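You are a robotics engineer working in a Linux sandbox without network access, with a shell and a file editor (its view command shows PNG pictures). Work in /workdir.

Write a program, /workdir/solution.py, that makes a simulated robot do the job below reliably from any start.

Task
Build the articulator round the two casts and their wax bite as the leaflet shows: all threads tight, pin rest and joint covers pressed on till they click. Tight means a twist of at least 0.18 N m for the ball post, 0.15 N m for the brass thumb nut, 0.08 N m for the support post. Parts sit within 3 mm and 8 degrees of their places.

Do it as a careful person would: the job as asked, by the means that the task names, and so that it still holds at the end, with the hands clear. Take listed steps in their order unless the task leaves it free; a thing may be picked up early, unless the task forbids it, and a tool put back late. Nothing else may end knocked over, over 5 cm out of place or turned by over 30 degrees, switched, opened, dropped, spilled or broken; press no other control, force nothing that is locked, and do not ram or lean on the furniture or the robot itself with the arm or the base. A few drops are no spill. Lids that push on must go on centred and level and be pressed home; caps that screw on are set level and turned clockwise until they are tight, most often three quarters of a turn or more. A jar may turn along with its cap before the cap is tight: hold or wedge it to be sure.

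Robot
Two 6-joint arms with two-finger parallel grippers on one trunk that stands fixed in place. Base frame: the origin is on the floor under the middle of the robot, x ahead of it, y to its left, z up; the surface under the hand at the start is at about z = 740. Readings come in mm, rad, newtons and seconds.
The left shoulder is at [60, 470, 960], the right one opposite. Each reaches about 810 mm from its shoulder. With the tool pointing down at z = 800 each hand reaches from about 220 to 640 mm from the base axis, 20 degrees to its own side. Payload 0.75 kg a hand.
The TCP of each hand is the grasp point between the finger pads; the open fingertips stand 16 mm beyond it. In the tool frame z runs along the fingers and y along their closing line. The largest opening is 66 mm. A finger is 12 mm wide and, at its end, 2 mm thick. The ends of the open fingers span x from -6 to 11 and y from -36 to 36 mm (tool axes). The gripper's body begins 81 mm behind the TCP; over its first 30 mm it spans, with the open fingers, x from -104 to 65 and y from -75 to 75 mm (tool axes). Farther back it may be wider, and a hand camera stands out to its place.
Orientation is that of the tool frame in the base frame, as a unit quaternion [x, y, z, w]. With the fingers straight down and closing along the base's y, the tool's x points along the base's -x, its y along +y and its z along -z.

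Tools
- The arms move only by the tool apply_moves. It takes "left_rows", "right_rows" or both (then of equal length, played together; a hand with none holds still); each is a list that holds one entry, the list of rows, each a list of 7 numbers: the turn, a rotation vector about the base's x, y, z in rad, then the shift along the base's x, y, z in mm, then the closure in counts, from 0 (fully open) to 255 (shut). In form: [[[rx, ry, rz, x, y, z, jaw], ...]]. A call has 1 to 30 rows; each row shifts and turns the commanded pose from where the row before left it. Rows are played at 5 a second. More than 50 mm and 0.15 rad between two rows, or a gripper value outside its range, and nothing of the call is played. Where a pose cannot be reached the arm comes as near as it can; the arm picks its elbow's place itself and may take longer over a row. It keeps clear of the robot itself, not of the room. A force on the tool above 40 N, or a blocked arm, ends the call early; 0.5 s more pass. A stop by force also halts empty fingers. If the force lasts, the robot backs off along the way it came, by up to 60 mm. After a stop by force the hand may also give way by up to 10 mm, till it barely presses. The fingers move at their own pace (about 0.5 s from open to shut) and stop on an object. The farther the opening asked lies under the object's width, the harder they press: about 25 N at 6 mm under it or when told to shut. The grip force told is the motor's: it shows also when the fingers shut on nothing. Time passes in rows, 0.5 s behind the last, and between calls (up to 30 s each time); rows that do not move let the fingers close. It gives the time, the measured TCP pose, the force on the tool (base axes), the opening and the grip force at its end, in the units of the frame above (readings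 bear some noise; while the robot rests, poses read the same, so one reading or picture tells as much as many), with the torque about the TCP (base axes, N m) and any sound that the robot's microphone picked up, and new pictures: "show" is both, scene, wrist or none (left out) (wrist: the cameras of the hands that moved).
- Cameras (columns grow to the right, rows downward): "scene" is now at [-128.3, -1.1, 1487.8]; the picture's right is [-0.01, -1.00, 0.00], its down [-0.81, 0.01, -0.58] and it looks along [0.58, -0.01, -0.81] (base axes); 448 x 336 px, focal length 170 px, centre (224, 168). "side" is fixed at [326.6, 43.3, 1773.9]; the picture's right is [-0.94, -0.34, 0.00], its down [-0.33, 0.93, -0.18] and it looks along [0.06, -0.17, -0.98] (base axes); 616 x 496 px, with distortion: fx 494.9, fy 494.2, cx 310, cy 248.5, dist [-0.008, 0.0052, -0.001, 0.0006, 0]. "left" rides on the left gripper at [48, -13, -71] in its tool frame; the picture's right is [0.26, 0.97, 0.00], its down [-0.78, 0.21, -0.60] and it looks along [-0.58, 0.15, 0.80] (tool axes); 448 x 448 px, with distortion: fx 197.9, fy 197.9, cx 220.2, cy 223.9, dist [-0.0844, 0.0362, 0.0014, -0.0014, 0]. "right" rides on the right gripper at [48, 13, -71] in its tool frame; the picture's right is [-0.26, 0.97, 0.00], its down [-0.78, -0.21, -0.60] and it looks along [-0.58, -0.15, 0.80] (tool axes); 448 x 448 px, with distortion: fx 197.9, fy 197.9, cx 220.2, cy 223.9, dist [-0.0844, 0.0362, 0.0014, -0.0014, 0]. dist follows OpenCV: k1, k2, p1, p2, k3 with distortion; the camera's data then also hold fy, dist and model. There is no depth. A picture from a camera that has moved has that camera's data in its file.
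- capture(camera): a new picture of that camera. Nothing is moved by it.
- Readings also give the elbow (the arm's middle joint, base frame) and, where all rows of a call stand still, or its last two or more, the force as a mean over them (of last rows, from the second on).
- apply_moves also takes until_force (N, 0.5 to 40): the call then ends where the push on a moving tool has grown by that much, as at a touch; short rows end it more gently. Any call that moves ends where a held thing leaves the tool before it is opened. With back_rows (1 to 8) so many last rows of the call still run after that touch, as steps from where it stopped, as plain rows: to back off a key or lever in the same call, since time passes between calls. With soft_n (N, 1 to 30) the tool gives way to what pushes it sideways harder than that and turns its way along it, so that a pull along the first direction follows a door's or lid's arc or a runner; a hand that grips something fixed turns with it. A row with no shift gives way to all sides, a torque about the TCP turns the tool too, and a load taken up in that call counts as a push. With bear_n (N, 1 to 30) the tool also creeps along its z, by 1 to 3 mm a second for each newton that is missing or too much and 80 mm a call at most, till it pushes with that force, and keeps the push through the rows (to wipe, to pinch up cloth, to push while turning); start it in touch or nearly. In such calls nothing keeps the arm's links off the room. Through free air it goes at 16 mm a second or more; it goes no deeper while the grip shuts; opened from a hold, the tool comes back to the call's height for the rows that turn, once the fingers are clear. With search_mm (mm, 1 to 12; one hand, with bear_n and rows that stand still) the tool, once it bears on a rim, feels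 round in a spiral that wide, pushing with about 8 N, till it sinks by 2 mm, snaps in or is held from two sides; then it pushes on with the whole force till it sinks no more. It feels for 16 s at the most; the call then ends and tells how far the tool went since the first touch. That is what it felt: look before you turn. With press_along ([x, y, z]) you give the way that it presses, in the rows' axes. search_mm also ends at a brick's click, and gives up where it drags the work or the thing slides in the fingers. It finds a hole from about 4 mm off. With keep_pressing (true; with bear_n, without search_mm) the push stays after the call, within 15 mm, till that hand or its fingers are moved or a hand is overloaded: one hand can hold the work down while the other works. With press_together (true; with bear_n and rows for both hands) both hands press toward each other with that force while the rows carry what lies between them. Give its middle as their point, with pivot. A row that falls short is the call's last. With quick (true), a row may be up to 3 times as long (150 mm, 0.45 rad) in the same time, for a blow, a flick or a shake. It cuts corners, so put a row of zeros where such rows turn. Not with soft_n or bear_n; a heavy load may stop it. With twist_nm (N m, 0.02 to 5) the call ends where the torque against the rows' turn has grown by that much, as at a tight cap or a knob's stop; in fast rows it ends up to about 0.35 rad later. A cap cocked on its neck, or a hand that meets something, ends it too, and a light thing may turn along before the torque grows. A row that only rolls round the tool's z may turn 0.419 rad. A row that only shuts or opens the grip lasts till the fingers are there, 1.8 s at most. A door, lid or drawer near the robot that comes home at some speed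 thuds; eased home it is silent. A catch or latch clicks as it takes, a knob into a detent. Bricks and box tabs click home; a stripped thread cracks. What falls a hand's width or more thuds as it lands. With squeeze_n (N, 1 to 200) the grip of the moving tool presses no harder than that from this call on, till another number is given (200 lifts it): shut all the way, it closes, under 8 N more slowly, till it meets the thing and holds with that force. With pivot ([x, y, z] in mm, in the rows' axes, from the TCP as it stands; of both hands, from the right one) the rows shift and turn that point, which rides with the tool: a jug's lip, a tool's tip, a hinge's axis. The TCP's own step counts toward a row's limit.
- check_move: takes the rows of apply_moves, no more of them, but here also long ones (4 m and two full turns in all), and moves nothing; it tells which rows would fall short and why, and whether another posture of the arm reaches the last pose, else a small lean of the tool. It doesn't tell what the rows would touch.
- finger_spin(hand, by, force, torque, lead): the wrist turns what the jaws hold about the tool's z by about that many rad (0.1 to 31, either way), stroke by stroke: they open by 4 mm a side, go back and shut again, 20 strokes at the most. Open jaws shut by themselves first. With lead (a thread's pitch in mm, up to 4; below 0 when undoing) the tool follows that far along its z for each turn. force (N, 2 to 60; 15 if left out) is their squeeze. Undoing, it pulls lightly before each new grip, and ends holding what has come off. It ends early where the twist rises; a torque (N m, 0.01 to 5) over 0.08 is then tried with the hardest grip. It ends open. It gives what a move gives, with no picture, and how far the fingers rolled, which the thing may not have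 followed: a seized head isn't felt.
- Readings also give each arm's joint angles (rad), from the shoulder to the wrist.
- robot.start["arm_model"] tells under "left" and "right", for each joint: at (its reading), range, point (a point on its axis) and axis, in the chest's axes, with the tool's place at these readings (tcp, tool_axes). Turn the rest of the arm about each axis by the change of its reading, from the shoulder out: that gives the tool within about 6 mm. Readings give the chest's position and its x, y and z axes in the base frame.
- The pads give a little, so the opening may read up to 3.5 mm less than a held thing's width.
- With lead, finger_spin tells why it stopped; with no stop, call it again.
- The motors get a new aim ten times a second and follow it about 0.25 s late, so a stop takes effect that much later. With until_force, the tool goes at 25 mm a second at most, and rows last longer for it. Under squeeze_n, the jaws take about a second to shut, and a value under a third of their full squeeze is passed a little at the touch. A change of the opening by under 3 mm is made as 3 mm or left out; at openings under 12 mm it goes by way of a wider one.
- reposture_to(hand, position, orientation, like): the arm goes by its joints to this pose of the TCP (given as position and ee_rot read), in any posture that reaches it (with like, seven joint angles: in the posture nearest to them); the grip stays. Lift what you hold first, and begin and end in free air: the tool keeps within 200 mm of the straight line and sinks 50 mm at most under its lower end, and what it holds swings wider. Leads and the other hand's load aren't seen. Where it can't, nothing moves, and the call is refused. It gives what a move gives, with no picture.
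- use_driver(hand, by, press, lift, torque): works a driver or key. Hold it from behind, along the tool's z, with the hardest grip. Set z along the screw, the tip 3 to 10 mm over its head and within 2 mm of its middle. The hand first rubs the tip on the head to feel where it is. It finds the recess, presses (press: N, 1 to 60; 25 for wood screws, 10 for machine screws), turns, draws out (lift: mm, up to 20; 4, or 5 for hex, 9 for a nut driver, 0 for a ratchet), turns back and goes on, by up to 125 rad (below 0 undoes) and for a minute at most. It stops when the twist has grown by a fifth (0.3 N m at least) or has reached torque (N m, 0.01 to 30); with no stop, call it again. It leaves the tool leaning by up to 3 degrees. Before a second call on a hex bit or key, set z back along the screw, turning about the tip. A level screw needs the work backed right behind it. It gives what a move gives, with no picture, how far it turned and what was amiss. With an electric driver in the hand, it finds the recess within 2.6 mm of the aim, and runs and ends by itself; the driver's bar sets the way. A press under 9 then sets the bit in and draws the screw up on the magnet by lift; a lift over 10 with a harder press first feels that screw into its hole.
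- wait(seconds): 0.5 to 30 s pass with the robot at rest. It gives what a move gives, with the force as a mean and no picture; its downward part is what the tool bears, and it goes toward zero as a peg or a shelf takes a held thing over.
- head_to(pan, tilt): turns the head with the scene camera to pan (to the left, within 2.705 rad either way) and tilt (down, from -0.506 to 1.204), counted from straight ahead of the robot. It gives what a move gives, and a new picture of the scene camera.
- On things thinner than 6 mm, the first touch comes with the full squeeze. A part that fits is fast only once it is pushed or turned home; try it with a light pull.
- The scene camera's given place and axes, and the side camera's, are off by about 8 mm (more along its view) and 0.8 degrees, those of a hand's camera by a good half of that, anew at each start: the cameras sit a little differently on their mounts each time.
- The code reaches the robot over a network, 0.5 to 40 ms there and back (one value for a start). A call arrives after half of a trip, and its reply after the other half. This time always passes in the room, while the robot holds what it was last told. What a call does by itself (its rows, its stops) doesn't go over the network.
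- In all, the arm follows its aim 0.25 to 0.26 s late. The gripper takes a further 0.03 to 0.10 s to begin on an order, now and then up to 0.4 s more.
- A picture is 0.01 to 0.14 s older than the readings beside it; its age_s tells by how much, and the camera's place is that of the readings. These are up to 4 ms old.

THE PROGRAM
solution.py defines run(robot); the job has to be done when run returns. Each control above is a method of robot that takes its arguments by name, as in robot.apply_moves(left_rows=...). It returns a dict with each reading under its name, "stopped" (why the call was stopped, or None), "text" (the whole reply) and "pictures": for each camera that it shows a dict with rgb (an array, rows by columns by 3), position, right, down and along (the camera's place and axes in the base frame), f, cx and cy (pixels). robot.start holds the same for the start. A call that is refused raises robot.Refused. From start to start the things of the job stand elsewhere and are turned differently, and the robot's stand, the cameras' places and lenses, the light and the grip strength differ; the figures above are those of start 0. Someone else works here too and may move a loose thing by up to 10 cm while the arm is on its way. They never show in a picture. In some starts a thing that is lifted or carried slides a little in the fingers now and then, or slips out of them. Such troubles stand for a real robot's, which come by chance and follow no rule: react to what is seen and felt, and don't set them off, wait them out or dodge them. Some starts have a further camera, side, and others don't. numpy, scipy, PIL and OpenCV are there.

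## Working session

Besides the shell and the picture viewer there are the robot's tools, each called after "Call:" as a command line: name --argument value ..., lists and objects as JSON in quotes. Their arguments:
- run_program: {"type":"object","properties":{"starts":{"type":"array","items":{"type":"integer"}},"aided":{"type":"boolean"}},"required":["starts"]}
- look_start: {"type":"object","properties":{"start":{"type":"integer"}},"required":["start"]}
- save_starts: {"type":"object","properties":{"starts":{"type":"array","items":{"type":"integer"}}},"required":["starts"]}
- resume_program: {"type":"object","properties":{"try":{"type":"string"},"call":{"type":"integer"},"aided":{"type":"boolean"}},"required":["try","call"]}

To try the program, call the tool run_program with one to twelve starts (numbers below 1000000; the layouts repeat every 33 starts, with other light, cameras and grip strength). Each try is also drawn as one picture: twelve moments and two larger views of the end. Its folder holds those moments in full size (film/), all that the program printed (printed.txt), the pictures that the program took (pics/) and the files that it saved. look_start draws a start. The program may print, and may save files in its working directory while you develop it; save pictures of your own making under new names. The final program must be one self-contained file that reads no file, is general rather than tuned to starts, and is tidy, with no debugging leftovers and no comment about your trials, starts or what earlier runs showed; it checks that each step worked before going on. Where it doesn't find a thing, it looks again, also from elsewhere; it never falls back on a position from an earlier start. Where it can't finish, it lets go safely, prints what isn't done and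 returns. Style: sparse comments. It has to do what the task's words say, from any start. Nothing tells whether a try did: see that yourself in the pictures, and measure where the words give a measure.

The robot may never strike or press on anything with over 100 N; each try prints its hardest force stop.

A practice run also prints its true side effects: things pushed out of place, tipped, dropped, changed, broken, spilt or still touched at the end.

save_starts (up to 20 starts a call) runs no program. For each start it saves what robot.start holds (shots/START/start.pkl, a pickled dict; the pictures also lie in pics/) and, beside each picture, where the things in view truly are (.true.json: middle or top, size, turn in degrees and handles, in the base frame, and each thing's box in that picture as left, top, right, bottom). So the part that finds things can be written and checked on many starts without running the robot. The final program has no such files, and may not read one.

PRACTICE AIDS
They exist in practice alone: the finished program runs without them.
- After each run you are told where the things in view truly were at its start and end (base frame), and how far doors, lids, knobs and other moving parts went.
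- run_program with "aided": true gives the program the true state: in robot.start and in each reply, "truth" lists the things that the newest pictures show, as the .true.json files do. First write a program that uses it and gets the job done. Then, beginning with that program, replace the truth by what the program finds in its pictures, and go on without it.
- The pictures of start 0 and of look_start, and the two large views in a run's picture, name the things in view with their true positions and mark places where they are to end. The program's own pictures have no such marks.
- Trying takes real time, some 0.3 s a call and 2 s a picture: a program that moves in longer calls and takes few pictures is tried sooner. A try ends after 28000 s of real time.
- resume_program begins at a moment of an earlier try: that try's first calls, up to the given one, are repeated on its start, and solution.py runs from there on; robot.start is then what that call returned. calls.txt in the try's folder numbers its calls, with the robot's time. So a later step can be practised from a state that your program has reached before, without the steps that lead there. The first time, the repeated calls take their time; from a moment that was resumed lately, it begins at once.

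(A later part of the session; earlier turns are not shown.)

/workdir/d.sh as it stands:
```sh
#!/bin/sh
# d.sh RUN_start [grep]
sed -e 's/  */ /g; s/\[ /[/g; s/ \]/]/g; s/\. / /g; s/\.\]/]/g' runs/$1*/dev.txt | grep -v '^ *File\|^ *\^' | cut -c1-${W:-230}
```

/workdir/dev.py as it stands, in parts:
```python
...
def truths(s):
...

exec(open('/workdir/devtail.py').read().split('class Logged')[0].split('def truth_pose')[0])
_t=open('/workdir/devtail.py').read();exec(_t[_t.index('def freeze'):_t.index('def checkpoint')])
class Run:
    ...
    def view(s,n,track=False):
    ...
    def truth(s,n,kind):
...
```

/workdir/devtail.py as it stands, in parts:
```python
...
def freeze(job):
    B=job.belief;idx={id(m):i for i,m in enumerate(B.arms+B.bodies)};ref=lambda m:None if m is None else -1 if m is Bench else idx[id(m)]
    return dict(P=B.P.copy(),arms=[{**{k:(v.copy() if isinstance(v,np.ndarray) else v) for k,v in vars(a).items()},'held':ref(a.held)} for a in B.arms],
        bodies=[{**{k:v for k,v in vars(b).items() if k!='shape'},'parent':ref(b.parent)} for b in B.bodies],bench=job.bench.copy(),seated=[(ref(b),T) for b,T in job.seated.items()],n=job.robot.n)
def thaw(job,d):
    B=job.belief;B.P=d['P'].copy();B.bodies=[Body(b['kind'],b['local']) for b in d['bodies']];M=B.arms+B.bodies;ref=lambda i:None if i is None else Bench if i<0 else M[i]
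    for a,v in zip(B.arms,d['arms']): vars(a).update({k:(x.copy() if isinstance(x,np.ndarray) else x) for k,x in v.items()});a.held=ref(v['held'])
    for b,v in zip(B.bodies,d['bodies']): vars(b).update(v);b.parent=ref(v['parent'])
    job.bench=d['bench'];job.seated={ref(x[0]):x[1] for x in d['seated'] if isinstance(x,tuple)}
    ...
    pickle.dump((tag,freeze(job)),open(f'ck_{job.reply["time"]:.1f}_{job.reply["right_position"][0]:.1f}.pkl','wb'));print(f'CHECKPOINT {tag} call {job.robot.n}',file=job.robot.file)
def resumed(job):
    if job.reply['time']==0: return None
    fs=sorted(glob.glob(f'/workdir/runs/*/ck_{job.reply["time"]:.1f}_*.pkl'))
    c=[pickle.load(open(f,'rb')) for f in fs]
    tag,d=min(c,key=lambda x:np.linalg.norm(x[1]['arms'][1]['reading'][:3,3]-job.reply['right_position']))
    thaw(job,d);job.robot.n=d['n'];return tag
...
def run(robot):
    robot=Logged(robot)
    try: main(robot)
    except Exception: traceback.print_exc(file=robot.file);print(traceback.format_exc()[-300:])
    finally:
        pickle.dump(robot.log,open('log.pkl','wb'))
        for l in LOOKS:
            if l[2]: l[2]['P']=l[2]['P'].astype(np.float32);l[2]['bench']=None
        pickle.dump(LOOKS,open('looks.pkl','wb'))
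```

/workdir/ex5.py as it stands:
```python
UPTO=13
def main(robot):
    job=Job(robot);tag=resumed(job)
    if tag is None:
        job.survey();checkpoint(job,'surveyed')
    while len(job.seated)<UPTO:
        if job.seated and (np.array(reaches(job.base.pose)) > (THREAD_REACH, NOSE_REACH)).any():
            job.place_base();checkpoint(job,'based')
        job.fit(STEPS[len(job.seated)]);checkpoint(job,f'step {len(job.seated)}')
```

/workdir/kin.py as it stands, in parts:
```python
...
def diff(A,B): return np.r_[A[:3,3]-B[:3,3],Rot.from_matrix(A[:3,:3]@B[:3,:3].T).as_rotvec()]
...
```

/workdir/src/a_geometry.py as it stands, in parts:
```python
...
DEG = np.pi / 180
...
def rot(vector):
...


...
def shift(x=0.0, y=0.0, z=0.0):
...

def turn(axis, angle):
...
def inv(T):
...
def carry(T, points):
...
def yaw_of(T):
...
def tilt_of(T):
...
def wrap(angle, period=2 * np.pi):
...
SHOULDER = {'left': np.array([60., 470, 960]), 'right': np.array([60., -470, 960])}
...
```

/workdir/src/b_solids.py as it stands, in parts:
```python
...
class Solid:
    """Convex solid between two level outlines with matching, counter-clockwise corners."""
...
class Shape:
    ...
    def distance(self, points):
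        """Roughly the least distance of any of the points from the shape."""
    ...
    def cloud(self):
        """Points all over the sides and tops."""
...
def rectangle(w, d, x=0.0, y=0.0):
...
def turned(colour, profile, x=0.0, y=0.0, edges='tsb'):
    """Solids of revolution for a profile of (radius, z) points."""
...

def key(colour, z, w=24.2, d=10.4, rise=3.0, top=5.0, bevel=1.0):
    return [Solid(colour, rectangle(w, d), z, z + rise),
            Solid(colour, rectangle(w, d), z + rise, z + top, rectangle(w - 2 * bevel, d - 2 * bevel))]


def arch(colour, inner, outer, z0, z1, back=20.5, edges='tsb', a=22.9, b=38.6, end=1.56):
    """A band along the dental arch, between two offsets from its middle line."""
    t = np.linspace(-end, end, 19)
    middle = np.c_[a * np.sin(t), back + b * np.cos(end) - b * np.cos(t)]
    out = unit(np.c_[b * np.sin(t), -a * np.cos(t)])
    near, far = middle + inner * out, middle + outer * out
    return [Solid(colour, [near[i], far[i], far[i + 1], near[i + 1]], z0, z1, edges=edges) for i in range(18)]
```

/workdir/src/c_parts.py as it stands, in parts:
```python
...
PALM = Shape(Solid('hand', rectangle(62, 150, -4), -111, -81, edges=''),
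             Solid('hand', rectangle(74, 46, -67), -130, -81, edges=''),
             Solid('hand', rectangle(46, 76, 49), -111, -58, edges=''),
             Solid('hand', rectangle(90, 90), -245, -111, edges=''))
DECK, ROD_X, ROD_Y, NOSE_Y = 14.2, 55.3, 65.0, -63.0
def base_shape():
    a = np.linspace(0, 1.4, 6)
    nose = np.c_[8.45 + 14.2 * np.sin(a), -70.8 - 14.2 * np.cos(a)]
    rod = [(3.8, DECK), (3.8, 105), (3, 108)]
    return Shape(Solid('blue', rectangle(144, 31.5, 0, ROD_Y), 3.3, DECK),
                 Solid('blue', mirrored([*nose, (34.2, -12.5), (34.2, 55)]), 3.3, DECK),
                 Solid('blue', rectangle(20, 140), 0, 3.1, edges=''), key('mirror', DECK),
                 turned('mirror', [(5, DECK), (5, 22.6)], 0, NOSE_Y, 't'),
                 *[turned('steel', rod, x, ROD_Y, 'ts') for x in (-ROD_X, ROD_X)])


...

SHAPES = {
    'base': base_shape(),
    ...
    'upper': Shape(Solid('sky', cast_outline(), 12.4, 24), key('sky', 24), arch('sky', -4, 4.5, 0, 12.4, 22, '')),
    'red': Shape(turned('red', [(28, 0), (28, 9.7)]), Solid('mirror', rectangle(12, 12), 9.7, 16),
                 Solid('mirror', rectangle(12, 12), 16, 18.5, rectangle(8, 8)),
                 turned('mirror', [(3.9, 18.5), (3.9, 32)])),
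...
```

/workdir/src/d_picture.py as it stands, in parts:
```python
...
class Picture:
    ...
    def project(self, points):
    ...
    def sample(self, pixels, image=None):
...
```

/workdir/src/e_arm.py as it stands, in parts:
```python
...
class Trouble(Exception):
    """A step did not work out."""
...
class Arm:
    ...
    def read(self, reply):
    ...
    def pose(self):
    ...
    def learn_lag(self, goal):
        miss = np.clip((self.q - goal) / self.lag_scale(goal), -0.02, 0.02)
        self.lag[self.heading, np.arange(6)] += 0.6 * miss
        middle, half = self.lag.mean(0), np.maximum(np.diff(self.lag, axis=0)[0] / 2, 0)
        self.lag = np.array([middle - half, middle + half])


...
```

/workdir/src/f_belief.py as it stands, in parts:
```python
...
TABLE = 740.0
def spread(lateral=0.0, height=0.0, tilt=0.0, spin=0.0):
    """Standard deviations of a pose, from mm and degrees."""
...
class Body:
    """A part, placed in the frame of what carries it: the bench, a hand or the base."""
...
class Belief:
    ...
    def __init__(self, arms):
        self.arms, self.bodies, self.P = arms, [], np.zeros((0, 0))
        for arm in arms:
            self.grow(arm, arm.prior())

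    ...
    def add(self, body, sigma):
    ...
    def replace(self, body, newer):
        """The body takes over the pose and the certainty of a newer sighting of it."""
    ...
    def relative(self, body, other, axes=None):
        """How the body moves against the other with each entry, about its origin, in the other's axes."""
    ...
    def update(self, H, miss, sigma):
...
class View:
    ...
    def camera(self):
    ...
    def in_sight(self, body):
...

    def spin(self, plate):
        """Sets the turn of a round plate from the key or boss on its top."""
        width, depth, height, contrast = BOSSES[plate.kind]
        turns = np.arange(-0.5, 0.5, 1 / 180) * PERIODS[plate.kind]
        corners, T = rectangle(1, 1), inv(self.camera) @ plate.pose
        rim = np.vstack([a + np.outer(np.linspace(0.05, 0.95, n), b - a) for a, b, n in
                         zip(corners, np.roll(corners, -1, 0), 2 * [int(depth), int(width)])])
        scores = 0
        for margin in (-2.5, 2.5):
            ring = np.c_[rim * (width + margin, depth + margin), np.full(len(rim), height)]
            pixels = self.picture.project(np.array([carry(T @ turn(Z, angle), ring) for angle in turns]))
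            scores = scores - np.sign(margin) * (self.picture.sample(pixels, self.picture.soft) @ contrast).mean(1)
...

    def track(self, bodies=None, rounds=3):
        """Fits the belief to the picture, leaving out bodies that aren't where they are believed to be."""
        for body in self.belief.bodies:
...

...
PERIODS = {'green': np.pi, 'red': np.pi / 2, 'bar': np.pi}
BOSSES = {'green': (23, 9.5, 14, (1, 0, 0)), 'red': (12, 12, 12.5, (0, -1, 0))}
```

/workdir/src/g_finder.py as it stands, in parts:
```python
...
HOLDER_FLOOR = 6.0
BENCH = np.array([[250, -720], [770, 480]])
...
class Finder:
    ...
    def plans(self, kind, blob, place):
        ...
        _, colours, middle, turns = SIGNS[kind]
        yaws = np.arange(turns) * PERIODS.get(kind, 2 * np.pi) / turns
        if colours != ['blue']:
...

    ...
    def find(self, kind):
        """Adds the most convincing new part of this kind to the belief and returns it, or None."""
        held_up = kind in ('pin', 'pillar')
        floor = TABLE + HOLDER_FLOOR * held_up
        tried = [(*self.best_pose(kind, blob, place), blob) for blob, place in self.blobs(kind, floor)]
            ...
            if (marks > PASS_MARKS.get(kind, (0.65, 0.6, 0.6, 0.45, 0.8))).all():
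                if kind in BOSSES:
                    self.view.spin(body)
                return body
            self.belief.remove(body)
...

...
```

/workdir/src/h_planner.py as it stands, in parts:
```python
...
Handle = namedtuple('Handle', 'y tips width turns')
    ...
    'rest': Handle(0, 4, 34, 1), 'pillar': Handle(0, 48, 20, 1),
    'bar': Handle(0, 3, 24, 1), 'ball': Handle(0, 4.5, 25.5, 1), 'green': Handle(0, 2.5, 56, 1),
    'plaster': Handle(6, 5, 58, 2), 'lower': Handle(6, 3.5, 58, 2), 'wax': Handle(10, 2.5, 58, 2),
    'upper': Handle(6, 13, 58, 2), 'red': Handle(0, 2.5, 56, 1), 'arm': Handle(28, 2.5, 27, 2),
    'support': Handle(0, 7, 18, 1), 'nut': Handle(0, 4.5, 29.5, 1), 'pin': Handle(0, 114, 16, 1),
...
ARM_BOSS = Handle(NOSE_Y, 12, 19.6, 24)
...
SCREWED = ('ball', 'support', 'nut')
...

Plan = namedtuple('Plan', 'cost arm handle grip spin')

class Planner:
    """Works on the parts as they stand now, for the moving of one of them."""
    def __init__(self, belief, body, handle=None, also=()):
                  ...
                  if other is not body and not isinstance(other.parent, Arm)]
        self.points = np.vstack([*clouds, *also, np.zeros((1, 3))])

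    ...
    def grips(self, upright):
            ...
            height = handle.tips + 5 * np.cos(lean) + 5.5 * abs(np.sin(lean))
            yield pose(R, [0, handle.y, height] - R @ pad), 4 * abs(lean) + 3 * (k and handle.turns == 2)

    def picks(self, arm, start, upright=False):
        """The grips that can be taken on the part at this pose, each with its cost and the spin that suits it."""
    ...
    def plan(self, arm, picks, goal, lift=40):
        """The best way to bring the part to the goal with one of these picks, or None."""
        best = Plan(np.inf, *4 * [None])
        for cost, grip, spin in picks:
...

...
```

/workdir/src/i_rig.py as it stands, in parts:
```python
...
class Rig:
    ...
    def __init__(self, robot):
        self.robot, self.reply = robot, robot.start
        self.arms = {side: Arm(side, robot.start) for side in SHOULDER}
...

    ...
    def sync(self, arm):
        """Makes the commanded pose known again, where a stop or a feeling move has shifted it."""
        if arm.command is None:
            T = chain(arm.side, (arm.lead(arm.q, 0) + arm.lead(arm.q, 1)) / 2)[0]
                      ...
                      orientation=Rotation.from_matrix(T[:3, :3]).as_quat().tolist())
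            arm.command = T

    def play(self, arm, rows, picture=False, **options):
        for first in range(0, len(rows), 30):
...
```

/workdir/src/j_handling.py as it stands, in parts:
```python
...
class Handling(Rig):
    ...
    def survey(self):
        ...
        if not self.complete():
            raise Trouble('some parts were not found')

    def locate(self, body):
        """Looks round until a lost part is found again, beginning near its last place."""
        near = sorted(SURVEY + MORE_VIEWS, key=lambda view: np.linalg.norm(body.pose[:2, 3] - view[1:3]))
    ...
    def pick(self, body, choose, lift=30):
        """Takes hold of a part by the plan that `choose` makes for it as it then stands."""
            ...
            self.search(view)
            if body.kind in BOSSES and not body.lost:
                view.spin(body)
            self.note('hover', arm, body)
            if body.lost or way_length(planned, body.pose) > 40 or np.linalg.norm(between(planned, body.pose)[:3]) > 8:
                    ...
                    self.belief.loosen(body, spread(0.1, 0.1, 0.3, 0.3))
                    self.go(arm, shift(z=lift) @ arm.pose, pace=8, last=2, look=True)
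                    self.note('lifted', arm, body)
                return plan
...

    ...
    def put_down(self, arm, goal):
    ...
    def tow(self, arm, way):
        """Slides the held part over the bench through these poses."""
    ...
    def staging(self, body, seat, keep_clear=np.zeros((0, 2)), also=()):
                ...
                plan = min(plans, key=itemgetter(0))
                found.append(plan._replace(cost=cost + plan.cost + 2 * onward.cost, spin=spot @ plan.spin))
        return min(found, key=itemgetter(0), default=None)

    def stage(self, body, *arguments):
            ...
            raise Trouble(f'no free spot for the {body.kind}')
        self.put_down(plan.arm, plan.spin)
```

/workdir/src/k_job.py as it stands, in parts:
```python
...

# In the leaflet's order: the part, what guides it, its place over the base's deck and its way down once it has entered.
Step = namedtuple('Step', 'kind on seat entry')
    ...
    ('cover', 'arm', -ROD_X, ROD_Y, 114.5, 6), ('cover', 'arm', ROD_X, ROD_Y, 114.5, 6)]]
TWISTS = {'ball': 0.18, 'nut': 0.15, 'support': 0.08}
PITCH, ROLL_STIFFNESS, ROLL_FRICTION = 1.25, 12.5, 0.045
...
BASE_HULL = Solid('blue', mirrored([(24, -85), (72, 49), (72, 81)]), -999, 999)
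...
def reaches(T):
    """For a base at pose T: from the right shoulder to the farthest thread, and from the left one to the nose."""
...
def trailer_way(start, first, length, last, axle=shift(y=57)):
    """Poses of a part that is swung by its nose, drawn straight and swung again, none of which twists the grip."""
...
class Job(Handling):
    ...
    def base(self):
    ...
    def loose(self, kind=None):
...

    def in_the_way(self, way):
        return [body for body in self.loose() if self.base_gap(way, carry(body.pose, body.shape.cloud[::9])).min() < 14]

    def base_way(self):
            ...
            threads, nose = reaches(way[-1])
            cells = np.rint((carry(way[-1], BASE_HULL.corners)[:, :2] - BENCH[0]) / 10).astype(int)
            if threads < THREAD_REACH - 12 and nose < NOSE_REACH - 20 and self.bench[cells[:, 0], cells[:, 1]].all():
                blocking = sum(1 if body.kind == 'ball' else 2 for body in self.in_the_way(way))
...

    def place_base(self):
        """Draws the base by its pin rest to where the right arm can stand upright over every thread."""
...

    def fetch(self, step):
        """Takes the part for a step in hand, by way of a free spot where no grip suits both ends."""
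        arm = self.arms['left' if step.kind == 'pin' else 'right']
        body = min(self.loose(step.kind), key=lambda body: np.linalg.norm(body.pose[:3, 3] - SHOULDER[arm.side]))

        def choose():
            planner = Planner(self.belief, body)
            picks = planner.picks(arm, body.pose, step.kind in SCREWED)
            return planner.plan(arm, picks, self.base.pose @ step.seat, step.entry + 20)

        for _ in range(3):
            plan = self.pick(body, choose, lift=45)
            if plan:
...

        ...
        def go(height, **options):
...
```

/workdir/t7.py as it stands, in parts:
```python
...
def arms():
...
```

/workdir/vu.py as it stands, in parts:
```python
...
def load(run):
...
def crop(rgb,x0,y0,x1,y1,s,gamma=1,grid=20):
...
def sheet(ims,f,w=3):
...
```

```bash
cd /workdir; python - <<'E'
def sub(f,a,b,n=1):
    s=open(f).read();assert a in s,(f,a);open(f,'w').write(s.replace(a,b)) 
sub('src/i_rig.py','''        """Makes the commanded pose known again, where a stop or a feeling move has shifted it."""
        if arm.command is None:''','''        """Makes the commanded pose known again, where a stop of either arm may have shifted it."""
        if arm.command is None or arm is not self.active:''')
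sub('src/i_rig.py',"            arm.command = T\n\n    def play","            arm.command, self.active = T, arm\n\n    def play")
sub('src/i_rig.py',"self.robot, self.reply = robot, robot.start","self.robot, self.reply, self.active = robot, robot.start, None")
sub('src/e_arm.py',"self.lag[self.heading, np.arange(6)] += 0.6 * miss","self.lag += miss * np.where(self.heading == [[0], [1]], 0.55, 0.2)")
s=open('src/f_belief.py').read()
a=s.index('    def spin(self, plate)');b=s.index('    def track(self')
s=s[:a]+'''    def spin(self, plate, span=1.0):
        """Sets the turn of a round plate from the way the straight edges on its top run."""
        length, reach, height, channel = BOSSES[plate.kind]
        turns = np.arange(-0.5, 0.5, 1 / 120) * PERIODS[plate.kind] * span
        T = inv(self.camera) @ plate.pose
        patch = np.mgrid[-length:length + 0.1:1, -reach:reach + 0.1:0.5, height:height + 1][..., 0].transpose(1, 2, 0)
        scores = 0
        for side in np.arange(0, np.pi, PERIODS[plate.kind]):
            pixels = self.picture.project(np.array([carry(T @ turn(Z, angle + side), patch) for angle in turns]))
            profiles = self.picture.sample(pixels, self.picture.soft[..., channel]).mean(1)
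            scores = scores + (np.diff(profiles, 1 + (channel == 0)) ** 2).sum(1)
        top = np.maximum(scores - 0.85 * scores.max(), 0) * (np.abs(turns - turns[scores.argmax()]) < 0.15)
        H = self.belief.relative(plate, plate.parent, plate.pose)[5:]
        self.belief.P += np.outer(H[0], H[0]) * (span / 2) ** 2 * (span == 1)
        self.belief.update(H, [top @ turns / top.sum()], [(T[2, 3] / 100) ** 2 * DEG])

'''+s[b:]
s=s.replace("BOSSES = {'green': (23, 9.5, 14, (1, 0, 0)), 'red': (12, 12, 12.5, (0, -1, 0))}","BOSSES = {'green': (10, 9, 13, 0), 'red': (4.5, 10, 11, 1)}")
open('src/f_belief.py','w').write(s)
sub('src/c_parts.py','''def key(colour, z, w=24.2, d=10.4, rise=3.0, top=5.0, bevel=1.0):
    return [Solid(colour, rectangle(w, d), z, z + rise),
            Solid(colour, rectangle(w, d), z + rise, z + top, rectangle(w - 2 * bevel, d - 2 * bevel))]''','''def key(colour, z, edges=''):
    return [Solid(colour, rectangle(24.2, 10.4), z, z + 3, edges=edges),
            Solid(colour, rectangle(24.2, 10.4), z + 3, z + 5, rectangle(21, 7), edges)]''')
sub('src/c_parts.py',"key('mirror', DECK)","key('mirror', DECK, 'tsb')")
E
cat > t11.py <<'E'
from dev import *
for run,kind in (('019','green'),('015','green'),('011','green'),('011','red'),('019','red')):
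    r=Run(run);out=[]
    for n,side,st,_ in r.L[::1 if run!='019' else 3]:
        if st is None or (n-r.off,side) not in r.file or (run=='019' and kind=='green' and n>364): continue
        v=r.view(n);b=[b for b in v.belief.bodies if b.kind==kind and v.in_sight(b)];t=r.truth(n,kind)
        if not b or not t: continue
        b=b[0];d=np.linalg.norm(b.pose[:3,3]-v.camera[:3,3])
        if d>260: continue
        v.track()
        if not b.fit or b.fit<.6: continue
        v.spin(b);out.append((int(d),round(wrap(yaw_of(b.pose)-t[0]['yaw']*DEG,PERIODS[kind])/DEG,1)))
    print(run,kind,*[f'{a}:{b}' for a,b in out])
E
python t11.py
```

```text
019 green 138:-0.2 101:-0.3 101:-0.2 101:-0.3 101:-0.4 101:-0.2 101:-0.7 101:-1.1 101:-0.9 101:-0.7 101:-0.6
015 green
011 green
011 red
019 red 212:-31.3 187:-0.9 211:-3.8 201:-7.2 214:14.7 191:39.2Traceback (most recent call last):
  File "<stdin>", line 30, in <module>
  File "<stdin>", line 2, in sub
AssertionError: ('src/c_parts.py', 'def key(colour, z, w=24.2, d=10.4, rise=3.0, top=5.0, bevel=1.0):\n    return [Solid(colour, rectangle(w, d), z, z + rise),\n            Solid(colour, rectangle(w, d), z + rise, z + top, rectangle(w - 2 * bevel, d - 2 * bevel))]')
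```

```bash
cd /workdir; cat > ed.py <<'E'
def sub(f,a,b):
    f='/workdir/src/'+f if '/' not in f and f[1]=='_' else f
    s=open(f).read();assert a in s,(f,a[:60]);open(f,'w').write(s.replace(a,b))
def span(f,a,b,new):
    f='/workdir/src/'+f if '/' not in f and f[1]=='_' else f
    s=open(f).read();i=s.index(a);j=len(s) if b is None else s.index(b,i);open(f,'w').write(s[:i]+new+s[j:])
E
python - <<'E'
from ed import *
span('b_solids.py','def key(','def arch(','''def key(colour, z, edges=''):
    return [Solid(colour, rectangle(24.2, 10.4), z, z + 3, edges=edges),
            Solid(colour, rectangle(24.2, 10.4), z + 3, z + 5, rectangle(21, 7), edges)]


''')
sub('c_parts.py',"key('mirror', DECK)","key('mirror', DECK, 'tsb')")
sub('c_parts.py',"""Solid('mirror', rectangle(12, 12), 9.7, 16),
                 Solid('mirror', rectangle(12, 12), 16, 18.5, rectangle(8, 8)),""","""Solid('mirror', rectangle(12, 12), 9.7, 16, edges=''),
                 Solid('mirror', rectangle(12, 12), 16, 18.5, rectangle(8, 8), ''),""")
sub('g_finder.py',"yaws = np.arange(turns) * PERIODS.get(kind, 2 * np.pi) / turns","yaws = np.arange(turns) * PERIODS.get(kind, 2 * np.pi) / turns - np.pi / 2")
sub('g_finder.py',"""                if kind in BOSSES:
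                    self.view.spin(body)
""","")
sub('h_planner.py',"'green': Handle(0, 2.5, 56, 1)","'green': Handle(0, 2.5, 56, 12)")
sub('h_planner.py',"'red': Handle(0, 2.5, 56, 1)","'red': Handle(0, 2.5, 56, 12)")
span('k_job.py','# In the leaflet','TWISTS =','''# In the leaflet's order: the part, what guides it, its place on the base and its way down once it has entered.
Step = namedtuple('Step', 'kind on seat entry')
STEPS = [Step(kind, on, shift(x, y, z), entry) for kind, on, x, y, z, entry in [
    ('rest', 'base', 0, NOSE_Y, 14.6, 8.5),
    ('pillar', 'base', -ROD_X, ROD_Y, 14.6, 93.5), ('pillar', 'base', ROD_X, ROD_Y, 14.6, 93.5),
    ('bar', 'base', 0, ROD_Y, 84.6, 23.5),
    ('ball', 'base', -ROD_X, ROD_Y, 97, 11), ('ball', 'base', ROD_X, ROD_Y, 97, 11),
    ('green', 'base', 0, 0, 15, 5), ('plaster', 'green', 0, 0, 25, 5), ('lower', 'plaster', 0, 0, 42, 5),
    ('wax', 'lower', 0, -1.2, 61.5, 5), ('upper', 'lower', 0, 0, 69, 5), ('plaster', 'upper', 0, 0, 93, 5),
    ('red', 'plaster', 0, 0, 110, 5), ('arm', 'base', 0, 0, 120, 22),
    ('nut', 'red', 0, 0, 130, 12), ('support', 'arm', 0, ROD_Y, 130, 9), ('pin', 'arm', 0, NOSE_Y, 31, 110),
    ('cover', 'arm', -ROD_X, ROD_Y, 130, 6), ('cover', 'arm', ROD_X, ROD_Y, 130, 6)]]
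''')
span('k_job.py','    def fetch(self','        for _ in range(3):\n            plan = self.pick','''    def fetch(self, step):
        """Takes the part for a step in hand, by way of a free spot where no grip suits both ends."""
        body = min(self.loose(step.kind), key=lambda body: np.linalg.norm(body.pose[:3, 3] - SHOULDER['right']))

        def choose():
            planner, upright = Planner(self.belief, body), step.kind in SCREWED
            plans = [planner.plan(arm, planner.picks(arm, body.pose, upright), self.base.pose @ step.seat, step.entry + 20)
                     for arm in self.arms.values()]
            return min(filter(None, plans), key=itemgetter(0), default=None)

''')
sub('j_handling.py',"""                    self.go(arm, shift(z=lift) @ arm.pose, pace=8, last=2, look=True)
""","""                    view = self.go(arm, shift(z=lift) @ arm.pose, pace=8, last=2, look=True)
                    if body.kind in BOSSES:
                        view.spin(body, 0.3)
""")
sub('j_handling.py',"""            if body.kind in BOSSES and not body.lost:
                view.spin(body)
""","""            if body.kind in BOSSES and not body.lost:
                view.spin(body)
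""")
E
sed -i 's/UPTO=13/UPTO=19/' ex5.py; sed -i 's/^def resumed(job):/def resumed(job):\n    job.active=None/' devtail.py
python - <<'E'
from ed import *
sub('/workdir/ex5.py',"    while len(job.seated)<UPTO:","""    for b in job.loose('red'): b.local=pose(rot(Z*-np.pi/2),b.local[:3,3])
    job.arms['left'].lag=np.array([[-2, 8, -6, -2, -2, -2], [2, 38, 16, 2, 5, 2]]) / 1000
    while len(job.seated)<UPTO:""")
E
sh mk.sh ex5.py
```

```text
(no output)
```

Call:
resume_program --try "019_start8" --call 449 --aided true

```text
start 8: the program ran to its end; ended at 1181 s after 16 calls; force stops 0; side effects: none; picture: runs/020_start8/film.png
truly, at the start (base frame, mm): articulator base middle [506.0, -162.0, 794.0], turned -95.0 degrees; pillar middle [528.0, 185.0, 781.0], turned -90.0 degrees; pillar middle [476.0, 185.0, 781.0], turned -90.0 degrees; cross bar middle [400.0, 37.0, 746.0], turned -106.0 degrees; green mounting plate middle [349.0, -412.0, 747.0], turned -80.0 degrees; plaster block middle [568.0, -308.0, 751.0], turned -88.0 degrees; lower cast middle [490.0, -389.0, 752.0], turned -77.0 degrees; wax bite middle [377.0, -301.0, 745.0], turned -56.0 degrees; upper cast middle [458.0, -298.0, 754.0], turned -88.0 degrees; plaster block middle [504.0, -504.0, 751.0], turned -99.0 degrees; red mounting plate middle [621.0, -436.0, 756.0], turned -88.0 degrees; upper arm middle [587.0, 63.0, 751.0], turned -90.0 degrees; guide pin middle [579.0, 186.0, 812.0], turned -90.0 degrees; ball post middle [475.0, 6.0, 758.0], turned -90.0 degrees; ball post middle [317.0, -133.0, 758.0], turned -89.0 degrees; pin rest middle [344.0, -205.0, 748.0], turned -102.0 degrees
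truly, at the end (base frame, mm): articulator base middle [387.0, -114.0, 794.0], turned -131.0 degrees; pillar middle [401.0, -199.0, 790.0], turned 180.0 degrees; pillar middle [473.0, -115.0, 790.0], turned -150.0 degrees; cross bar middle [436.0, -157.0, 831.0], turned -131.0 degrees; green mounting plate middle [388.0, -115.0, 762.0], turned -132.0 degrees; plaster block middle [389.0, -116.0, 844.0], turned -132.0 degrees; lower cast middle [389.0, -114.0, 794.0], turned -131.0 degrees; wax bite middle [386.0, -112.0, 807.0], turned -132.0 degrees; upper cast middle [389.0, -115.0, 823.0], turned -133.0 degrees; plaster block middle [389.0, -114.0, 776.0], turned -132.0 degrees; red mounting plate middle [389.0, -116.0, 866.0], turned -131.0 degrees; upper arm middle [587.0, 63.0, 751.0], turned -90.0 degrees; guide pin middle [579.0, 186.0, 812.0], turned -90.0 degrees; ball post middle [401.0, -199.0, 855.0], turned -123.0 degrees; ball post middle [473.0, -116.0, 855.0], turned -126.0 degrees; pin rest middle [341.0, -74.0, 763.0], turned -170.0 degrees
 self.fetch(step)
  File "solution.py", line 1694, in fetch
    self.stage(body, self.base.pose @ step.seat)
    ~~~~~~~~~~^^^^^^^^^^^^^^^^^^^^^^^^^^^^^^^^^^
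  File "solution.py", line 1578, in stage
    raise Trouble(f'no free spot for the {body.kind}')
<run_path>.Trouble: no free spot for the arm
```

```bash
cd /workdir; cat > e.sh <<'E'
#!/bin/sh
W=400 ./d.sh $1 | sed 's/ fit//; s/stopped in row//; s/the commanded pose is now the measured one//; s/^#\([0-9]*\) [0-9]*s/\1/; s/ lean/ l/; s/TRUE/T/' | cut -c1-${W:-150}
E
chmod +x e.sh; ./e.sh 020 | grep -v ' aim \| shut \|regrip' | awk '/ over /{l=$0;next}{if(l)print l;l="";print}' | head -80
```

```text
452 hover red 0.86 W[621.2 -437.3 739.9] y-89.2 t0.0 T[621 -436 740] y-88 t0 r w66.0 l18 F[2 -1 3]
456 lifted red 0.91 W[622.4 -436.9 782.6] y-91.1 t0.6 T[622 -436 783] y-88 t0 r w55.0 l18 F[-1 1 -5]
461 over red 0.92 B[-0.4 0.6 121.8] y-2.4 t0.3 T[0.1 -0.7 121] y0 t0 r w55.0 l18 F[1 3 2] 0.39 9.62 10.0
462 in red 0.92 B[-0.7 1.4 114.3] y-2.7 t0.1 T[-0.6 0 114] y0 t0 r w55.0 l18 F[0 2 3] 0.96 2.12 1.5
463 in red 0.92 B[-0.2 1.6 111] y-2.6 t0.1 T[-0.6 0 110] y0 t0 r w55.0 l18 F[1 1 3] 0.87 -1.19 -2.0
465 SEATED red 0.93 B[-0.1 1.7 110.6] y-2.0 t0.9 T[0.2 0.7 110] y0 t0 r w66.0 l18 F[-0 -1 -5] 1.16 -1.71
CHECKPOINT step 13 call 465
Traceback (most recent call last):
<run_path>.Trouble: no free spot for the arm
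```

```bash
cd /workdir; python - <<'E'
from dev import *
ims=[]
r=Run('015')
for n,side,st,_ in r.L:
    if side=='left' and st and len(ims)<2 and n>(60,100)[len(ims)]:
        v=r.view(n,True);pin=[b for b in v.belief.bodies if b.kind=='pin'][0]
        if np.linalg.norm(v.arm.pose[:2,3]-pin.pose[:2,3])>120: continue
        a=crop(v.picture.rgb.astype(np.uint8),60,40,400,380,1.6,.8,0)
        for b in v.belief.bodies:
            if b.kind in('pin','pillar') and b.pose[1,3]>150 and b.parent is Bench:
                for z in (0,40 if b.kind=='pin' else 25):
                    P=np.c_[rectangle(36,36)+b.pose[:2,3],np.full(4,740+z)];px=(v.picture.project(carry(inv(v.camera),P))-(60,40)+.5)*1.6
                    cv2.polylines(a,[px.astype(np.int32)],True,(0,255,255) if z else (0,0,255),1)
        ims.append(a[::-1,::-1].copy())
sheet(ims,'v/a.png',2)
E
```

```text
(no output)
```

View /workdir/v/a.png

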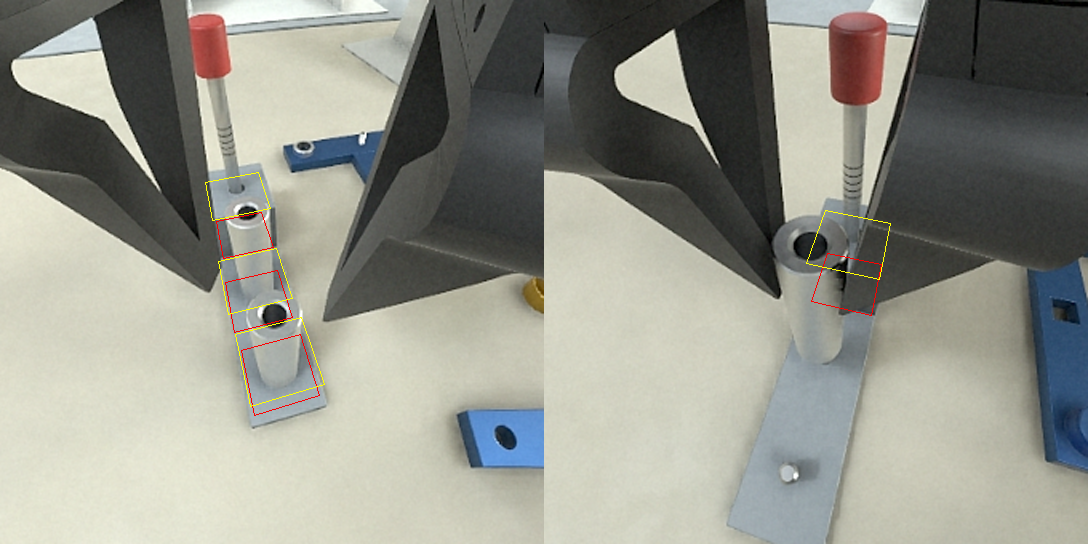

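```bash
cd /workdir; cat t8.py; python - <<'E'
from ed import *
sub('f_belief.py',"self.arms, self.bodies, self.P = arms, [], np.zeros((0, 0))","self.arms, self.bodies, self.P, self.fixtures = arms, [], np.zeros((0, 0)), []")
sub('h_planner.py',"Plan = namedtuple('Plan', 'cost arm handle grip spin')","Plan = namedtuple('Plan', 'cost arm handle grip spin way', defaults=[None] * 5)")
sub('h_planner.py',"best = Plan(np.inf, *4 * [None])","best = Plan(np.inf)")
sub('h_planner.py',"np.vstack([*clouds, *also, np.zeros((1, 3))])","np.vstack([*clouds, *belief.fixtures, *also, np.zeros((1, 3))])")
sub('h_planner.py',"""            yield pose(R, [0, handle.y, height] - R @ pad), 4 * abs(lean) + 3 * (k and handle.turns == 2)
""","""            grip = pose(R, [0, handle.y, height] - R @ pad)
            if PALM.distance(carry(inv(grip), self.body.shape.corners)) > 5:
                yield grip, 4 * abs(lean) + 3 * (k and handle.turns == 2)
""")
sub('c_parts.py',"SHAPES = {","""HOLDERS = {'pillar': Shape(Solid('steel', rectangle(54, 40), 0, 6), turned('steel', [(4, 6), (4, 26)])),
           'pin': Shape(Solid('steel', rectangle(44, 44), 0, 46))}
SHAPES = {""")
sub('g_finder.py',"held_up = kind in ('pin', 'pillar')\n        floor = TABLE + HOLDER_FLOOR * held_up","floor = TABLE + HOLDER_FLOOR * (kind in HOLDERS)")
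sub('j_handling.py',"""            raise Trouble('some parts were not found')
""","""            raise Trouble('some parts were not found')
        self.belief.fixtures = [HOLDERS[body.kind].cloud + (*body.pose[:2, 3], TABLE)
                                for body in self.belief.bodies if body.kind in HOLDERS]
""")
sub('j_handling.py',"spin=spot @ plan.spin))","way=[spot @ plan.spin]))")
sub('j_handling.py',"self.put_down(plan.arm, plan.spin)","self.put_down(plan.arm, plan.way[-1])")
sub('k_job.py',"""    def fetch(self, step):""","""    def towing(self, body, seat):
        \"\"\"A plan that draws the upper arm by its boss to where the right hand can take it by its middle.\"\"\"
        boss, middle, right = Planner(self.belief, body, ARM_BOSS), Planner(self.belief, body), self.arms['right']
        picks = {arm: boss.picks(arm, body.pose) for arm in self.arms.values()}
        others, found = cKDTree(middle.points[:, :2]), []
        for first, length, last in product(range(-30, 61, 15), range(0, 211, 30), range(0, 61, 20)):
            way = trailer_way(body.pose, first * DEG, length, last * DEG)
            swept = np.vstack([carry(T, body.shape.cloud[::11]) for T in way[-1:] + way[1:]])
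            if others.query(swept[:, :2])[0].min() > 14 and self.on_bench(carry(way[-1], body.shape.corners)):
                if onward := middle.plan(right, middle.picks(right, way[-1]), seat):
                    found.append((onward.cost + length / 150 + (abs(first) + last) / 60, way))
        for _, way in sorted(found, key=itemgetter(0)):
            if plans := [plan for arm in picks if (plan := boss.plan(arm, picks[arm], way[-1]))]:
                return min(plans, key=itemgetter(0))._replace(way=way)
        return None

    def draw_near(self, body, seat):
        plan = self.pick(body, lambda: self.towing(body, seat), lift=0)
        if plan is None:
            return self.stage(body, seat)
        self.tow(plan.arm, [body.pose] + plan.way[1:])

    def fetch(self, step):""")
sub('k_job.py',"            self.stage(body, self.base.pose @ step.seat)\n","            (self.draw_near if step.kind == 'arm' else self.stage)(body, self.base.pose @ step.seat)\n")
sub('k_job.py',"""            cells = np.rint((carry(way[-1], BASE_HULL.corners)[:, :2] - BENCH[0]) / 10).astype(int)
""","")
sub('k_job.py',"self.bench[cells[:, 0], cells[:, 1]].all():","self.on_bench(carry(way[-1], BASE_HULL.corners)):")
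sub('k_job.py',"    def in_the_way(self","""    def on_bench(self, points):
        cells = np.rint((points[:, :2] - BENCH[0]) / 10).astype(int).clip(0, np.array(self.bench.shape) - 1)
        return self.bench[cells[:, 0], cells[:, 1]].all()

    def in_the_way(self""")
sub('k_job.py',"plan = self.pick(body, choose, lift=45)","plan = self.pick(body, choose, lift=60 if step.kind == 'pin' else 45)")
sub('/workdir/devtail.py',"return dict(P=B.P.copy(),","return dict(P=B.P.copy(),fixtures=B.fixtures,")
sub('/workdir/devtail.py',"B=job.belief;B.P=d['P'].copy();","B=job.belief;B.P=d['P'].copy();B.fixtures=d.get('fixtures',[HOLDERS[k].cloud+p for k,p in (('pin',(582,187,740)),('pillar',(530,186,740)),('pillar',(478,186,740)))]);")
sub('/workdir/devtail.py',"if l[2]: l[2]['P']=","if l[2]: l[2].pop('fixtures');l[2]['P']=")
E
```

```text
from dev import *
class R: pass
def offline(s):
    r=R();r.start=pickle.load(open('shots/0/start.pkl','rb'));j=Job(r)
    for k,T in truths(s):j.belief.add(Body(k,T),spread())
    j.bench=(BENCH_GRID[...,0]>=300)&(BENCH_GRID[...,0]<650)&(BENCH_GRID[...,1]>-650)&(BENCH_GRID[...,1]<300)
    return j
if __name__=='__main__':
  for s in range(33):
    j=offline(s);t=time.time();way=j.base_way();goal=way[-1];txt=f'{s} {goal[:2,3].round()} {yaw_of(goal)/DEG:.0f} {np.round(reaches(goal))}'
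    grid=np.pad(BENCH_GRID.reshape(-1,2),((0,0),(0,1)))
    for b in j.in_the_way(way):
        seat=goal@next(st.seat for st in STEPS if st.kind==b.kind)
        p=j.staging(b,seat,grid[j.base_gap(way,grid)<14,:2],[carry(goal,j.base.shape.cloud)])
        txt+=f' {b.kind}'+('' if p else ':NONE')
        if p:b.local=p.spin
    P=Planner(j.belief,j.base);a=j.arms['right'];txt+=' '+str(bool(P.plan(a,P.picks(a,j.base.pose),goal)))[0]
    print(txt,end=' | ')
```

```bash
cd /workdir; cat > t8.py <<'E'
from dev import *
class R: pass
ck=pickle.load(open(glob.glob('runs/019_start8/ck_*')[0],'rb'))[1]
class Dry(Job):
    def pick(s,body,choose,lift=30):
        p=choose()
        if p: p.arm.held=body;s.txt+=f' {body.kind[:3]}:{p.arm.side[0]}{tilt_of(p.grip)/DEG:.0f}' if tilt_of(p.grip)>.3 or (p.arm.side=='left' and body.kind!='pillar') else ''
        return p
    def put_down(s,arm,goal): arm.held.local=goal;arm.held=None;s.txt+='>'
    def tow(s,arm,way):
        b=arm.held;b.parent=Bench;b.local=way[-1];arm.held=None;s.txt+='~'
    def fit(s,step):
        p=s.fetch(step);b=p.arm.held;p.arm.held=None;b.parent=s.base;b.local=step.seat@p.spin;s.seated[b]=b.local
def offline(s):
    r=R();r.start=pickle.load(open('shots/0/start.pkl','rb'));j=Dry(r);j.txt=''
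    for k,T in truths(s):j.belief.add(Body(k,T),spread())
    for k,x,y in (('nut',417,-497),('cover',635,-228),('cover',561,-372),('support',581,-513)):
        P=Planner(j.belief,None).points
        x,y=min(((x+a,y+b) for a in range(-60,61,10) for b in range(-60,61,10) if x+a<640 and np.linalg.norm(P[:,:2]-(x+a,y+b),axis=1).min()>38),key=lambda p:np.hypot(p[0]-x,p[1]-y))
        j.belief.add(Body(k,shift(x,y,740)),spread())
    j.belief.fixtures=[HOLDERS[b.kind].cloud+(*b.pose[:2,3],TABLE) for b in j.belief.bodies if b.kind in HOLDERS]
    j.bench=ck['bench'];return j
if __name__=='__main__':
  for s in map(int,sys.argv[1:]):
    j=offline(s);t=time.time()
    try:
        for i,step in enumerate(STEPS):
            if i==1: j.place_base()
            j.fit(step)
    except Trouble as e: j.txt+=' FAIL '+str(e)
    print(s,f'{time.time()-t:.0f}s',np.round(reaches(j.base.pose)).astype(int),j.txt,flush=True)
E
export OMP_NUM_THREADS=1; (timeout 570 python t8.py $(seq 0 2 32) > o1 2>&1 &  timeout 570 python t8.py $(seq 1 2 31) > o2 2>&1; wait); cat o1 o2 | sort -n | cut -c1-170
```

```text
        ~~~^^^^^^^^^^^^^^^^^^^^^^^^^^^^^^^^^^^^^^^^^^^^^^^^^^^^^^^^^^^^^^^^^^^^^^^^^^^^^^^^^^^^^^^^^^^^^^^^^^^^^^^^^^^^^^^^^^^^^^^^^^^^^^^^^^^^^^^^^^^^^^^^^^^^^^^^^^^^^^^
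        ~~~^^^^^^^^^^^^^^^^^^^^^^^^^^^^^^^^^^^^^^^^^^^^^^^^^^^^^^^^^^^^^^^^^^^^^^^^^^^^^^^^^^^^^^^^^^^^^^^^^^^^^^^^^^^^^^^^^^^^^^^^^^^^^^^^^^^^^^^^^^^^^^^^^^^^^^^^^^^^^^^
    j=offline(s);t=time.time()
    j=offline(s);t=time.time()
    x,y=min(((x+a,y+b) for a in range(-60,61,10) for b in range(-60,61,10) if x+a<640 and np.linalg.norm(P[:,:2]-(x+a,y+b),axis=1).min()>38),key=lambda p:np.hypot(p[0]-x,
    x,y=min(((x+a,y+b) for a in range(-60,61,10) for b in range(-60,61,10) if x+a<640 and np.linalg.norm(P[:,:2]-(x+a,y+b),axis=1).min()>38),key=lambda p:np.hypot(p[0]-x,
  File "/workdir/t8.py", line 19, in offline
  File "/workdir/t8.py", line 19, in offline
  File "/workdir/t8.py", line 25, in <module>
  File "/workdir/t8.py", line 25, in <module>
Traceback (most recent call last):
Traceback (most recent call last):
ValueError: min() iterable argument is empty
ValueError: min() iterable argument is empty
1 7s [547 636] >>~ pil:l33 pil:l18> pil:r18 bar:r26 red:r18 arm:l10~ arm:r18 pin:l33 cov:r18
3 6s [535 643] >~ pil:l46 pil:l18> bar:r18 arm:l26~ pin:l33 cov:r18
5 8s [551 601] >>~ pil:l40> arm:l10~ arm:r26 pin:l26 cov:r18
```

```bash
cd /workdir; sed -i 's/range(-60,61,10)/range(-140,141,10)/g; s/if x+a<640 and/if 330<x+a<640 and y+b>-580 and/' t8.py; export OMP_NUM_THREADS=1; (timeout 570 python t8.py $(seq 0 2 32) > o1 2>&1 &  timeout 570 python t8.py $(seq 1 2 31) > o2 2>&1; wait); cat o1 o2 | sort -n | cut -c1-170
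```

```text
0 7s [544 592]  bar:r18>>>~ pil:l40> pil:r18 bar:r18 arm:l26~ arm:r33 pin:l26 cov:r18 cov:r18
1 8s [547 636] >>~ pil:l33 pil:l18> pil:r18 bar:r26 red:r18 arm:l10~ arm:r18 pin:l33 cov:r18
2 8s [498 600] >>>~ pil:l40 pil:l26> pil:r18 arm:l26~ pin:l26 cov:r18
3 6s [535 643] >~ pil:l46 pil:l18> bar:r18 arm:l26~ pin:l33 cov:r18
4 5s [538 651] >>~ pil:l46 pil:l18> pil:r18 bar:r18 FAIL no free spot for the wax
5 8s [551 601] >>~ pil:l40> arm:l10~ arm:r26 pin:l26 cov:r18
6 7s [504 600] >>~ pil:l40> pil:r18 bar:r18 pla:r26 arm:r33~ pin:l26
7 6s [534 606] >~ pil:l40> pil:r18 bar:r18 arm:l18~ arm:r18 pin:l26 cov:r18
8 8s [538 609] >~ pil:l46> pil:r18 bar:r18 bal:l18> red:r18 arm:l18~ arm:r26 pin:l26 cov:r18
9 6s [534 654] >~ pil:l40 pil:l18> bar:r26 arm:l10~ pin:l40 cov:r18
10 7s [522 659] >~ pil:l40> pil:r18 bar:l10> bar:r18 arm:r40~ pin:l40 cov:r18
11 7s [546 638] >>~ pil:l33> pil:r18 arm:l18~ arm:r26 pin:l33 cov:r18
12 8s [543 627] >>~ pil:l40 pil:l18> arm:l10~ pin:l33 cov:r18
13 6s [548 625] >~ pil:l33> pil:r18 bar:r18 red:r18 arm:l18~ arm:r26 pin:l33 cov:r18
14 6s [544 591]  bar:l0>>>~ pil:l40> bar:r18 arm:l33 pin:l26 cov:r18
15 6s [536 612] >>~ pil:l46> pil:r18 arm:l18~ arm:r18 pin:l33 cov:r18 cov:r18
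16 6s [545 568] >>~ pil:l33 pil:l46 bar:r26 wax:r26> arm:l18~ arm:l33 pin:l18 cov:r18
17 7s [552 630] >>~ pil:l40> pil:r18 arm:l18~ arm:r18 pin:l33 cov:r18
18 8s [536 654] >>~ pil:l40> upp:r20 arm:l10~ pin:l40 cov:r18
19 8s [544 607] >> cov:r18>~ pil:l46> pil:r26 bar:r18 arm:l18~ pin:l26 cov:r18
20 4s [525 585] >>~ pil:l46 pil:l46 bar:r18 FAIL no free spot for the lower
21 6s [552 652] >~ pil:l46> pil:r18 bar:r26 upp:r20 arm:l10~ pin:l40 cov:r18
22 7s [547 602] >>~ pil:l40> pil:r18 bar:r18 arm:l18~ arm:r18 pin:l26 cov:r18 cov:r18
23 6s [515 627] >~> pil:r18 pil:l18> FAIL no free spot for the wax
24 7s [542 590] >>~ pil:l40 pil:l18> bar:r18 arm:l18~ arm:r18 pin:l26 cov:r18
25 7s [544 593] >~ pil:l40> bar:r26 arm:l18~ arm:r18 pin:l26 cov:r18
26 7s [551 653] >>~ pil:l40 pil:l18> bar:r18 arm:l10~ pin:l40 cov:r18 cov:r18
27 5s [548 583] >>~ pil:l40 pil:l46 bar:r18 arm:l18~ arm:r26 pin:l26 cov:r18
28 5s [552 570] >>~ pil:l33 pil:l46 red:r18 arm:l18~ arm:r26 pin:l18 cov:r18
29 4s [516 587] >>~ pil:l33 pil:l46 bar:r18 arm:l33 pin:l26 cov:r18
30 7s [550 625] >>~ pil:l40> arm:l0~ arm:r18 pin:l33 cov:r18
31 7s [547 622] >>~ pil:l40 pil:l18> bar:r18 arm:l10~ pin:l33 cov:r18
32 7s [538 595] >>~ pil:l46 pil:l18> bar:r18 arm:l18~ arm:r18 pin:l26 cov:r18 cov:r18
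```

```bash
cd /workdir; cat > t12.py <<'E'
from t8 import *
for s in (4,20,23):
    j=offline(s);p0={b:b.pose[:2,3].copy() for b in j.belief.bodies}
    try:
        for i,step in enumerate(STEPS):
            if i==1: j.place_base()
            j.fit(step)
    except Trouble as e:
        b=j.loose(step.kind)[0];P=Planner(j.belief,b);a=j.arms['right']
        print(s,b.kind,b.pose[:2,3],round(yaw_of(b.pose)/DEG),len(P.picks(a,b.pose)),[(o.kind,carry(inv(b.pose),o.pose[:3,3])[:2].round(),round(np.linalg.norm(p0[o]-o.pose[:2,3]))) for o in j.belief.bodies if o is not b and np.linalg.norm((o.pose-b.pose)[:2,3])<125 and o not in j.seated])
        print('   bar room',min(o.shape.distance(carry(inv(o.pose)@b.pose,b.shape.cloud)) for o in [j.base]))
E
python t12.py
```

```text
4 wax [ 380.75 -281.11] -63 0 [('upper', array([45., 84.]), 0)]
   bar room 24.85307972523796
20 lower [ 474.2 -415. ] -90 0 [('plaster', array([-81.,  85.]), 0), ('wax', array([-84., -83.]), 0), ('upper', array([-77., -12.]), 0), ('nut', array([ 82., -57.]), 0), ('cover', array([-13.,  87.]), 0)]
   bar room 192.94846292976658
23 wax [ 384.91 -315.56] -77 0 [('upper', array([37., 73.]), 0)]
   bar room 28.197359884797436
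```

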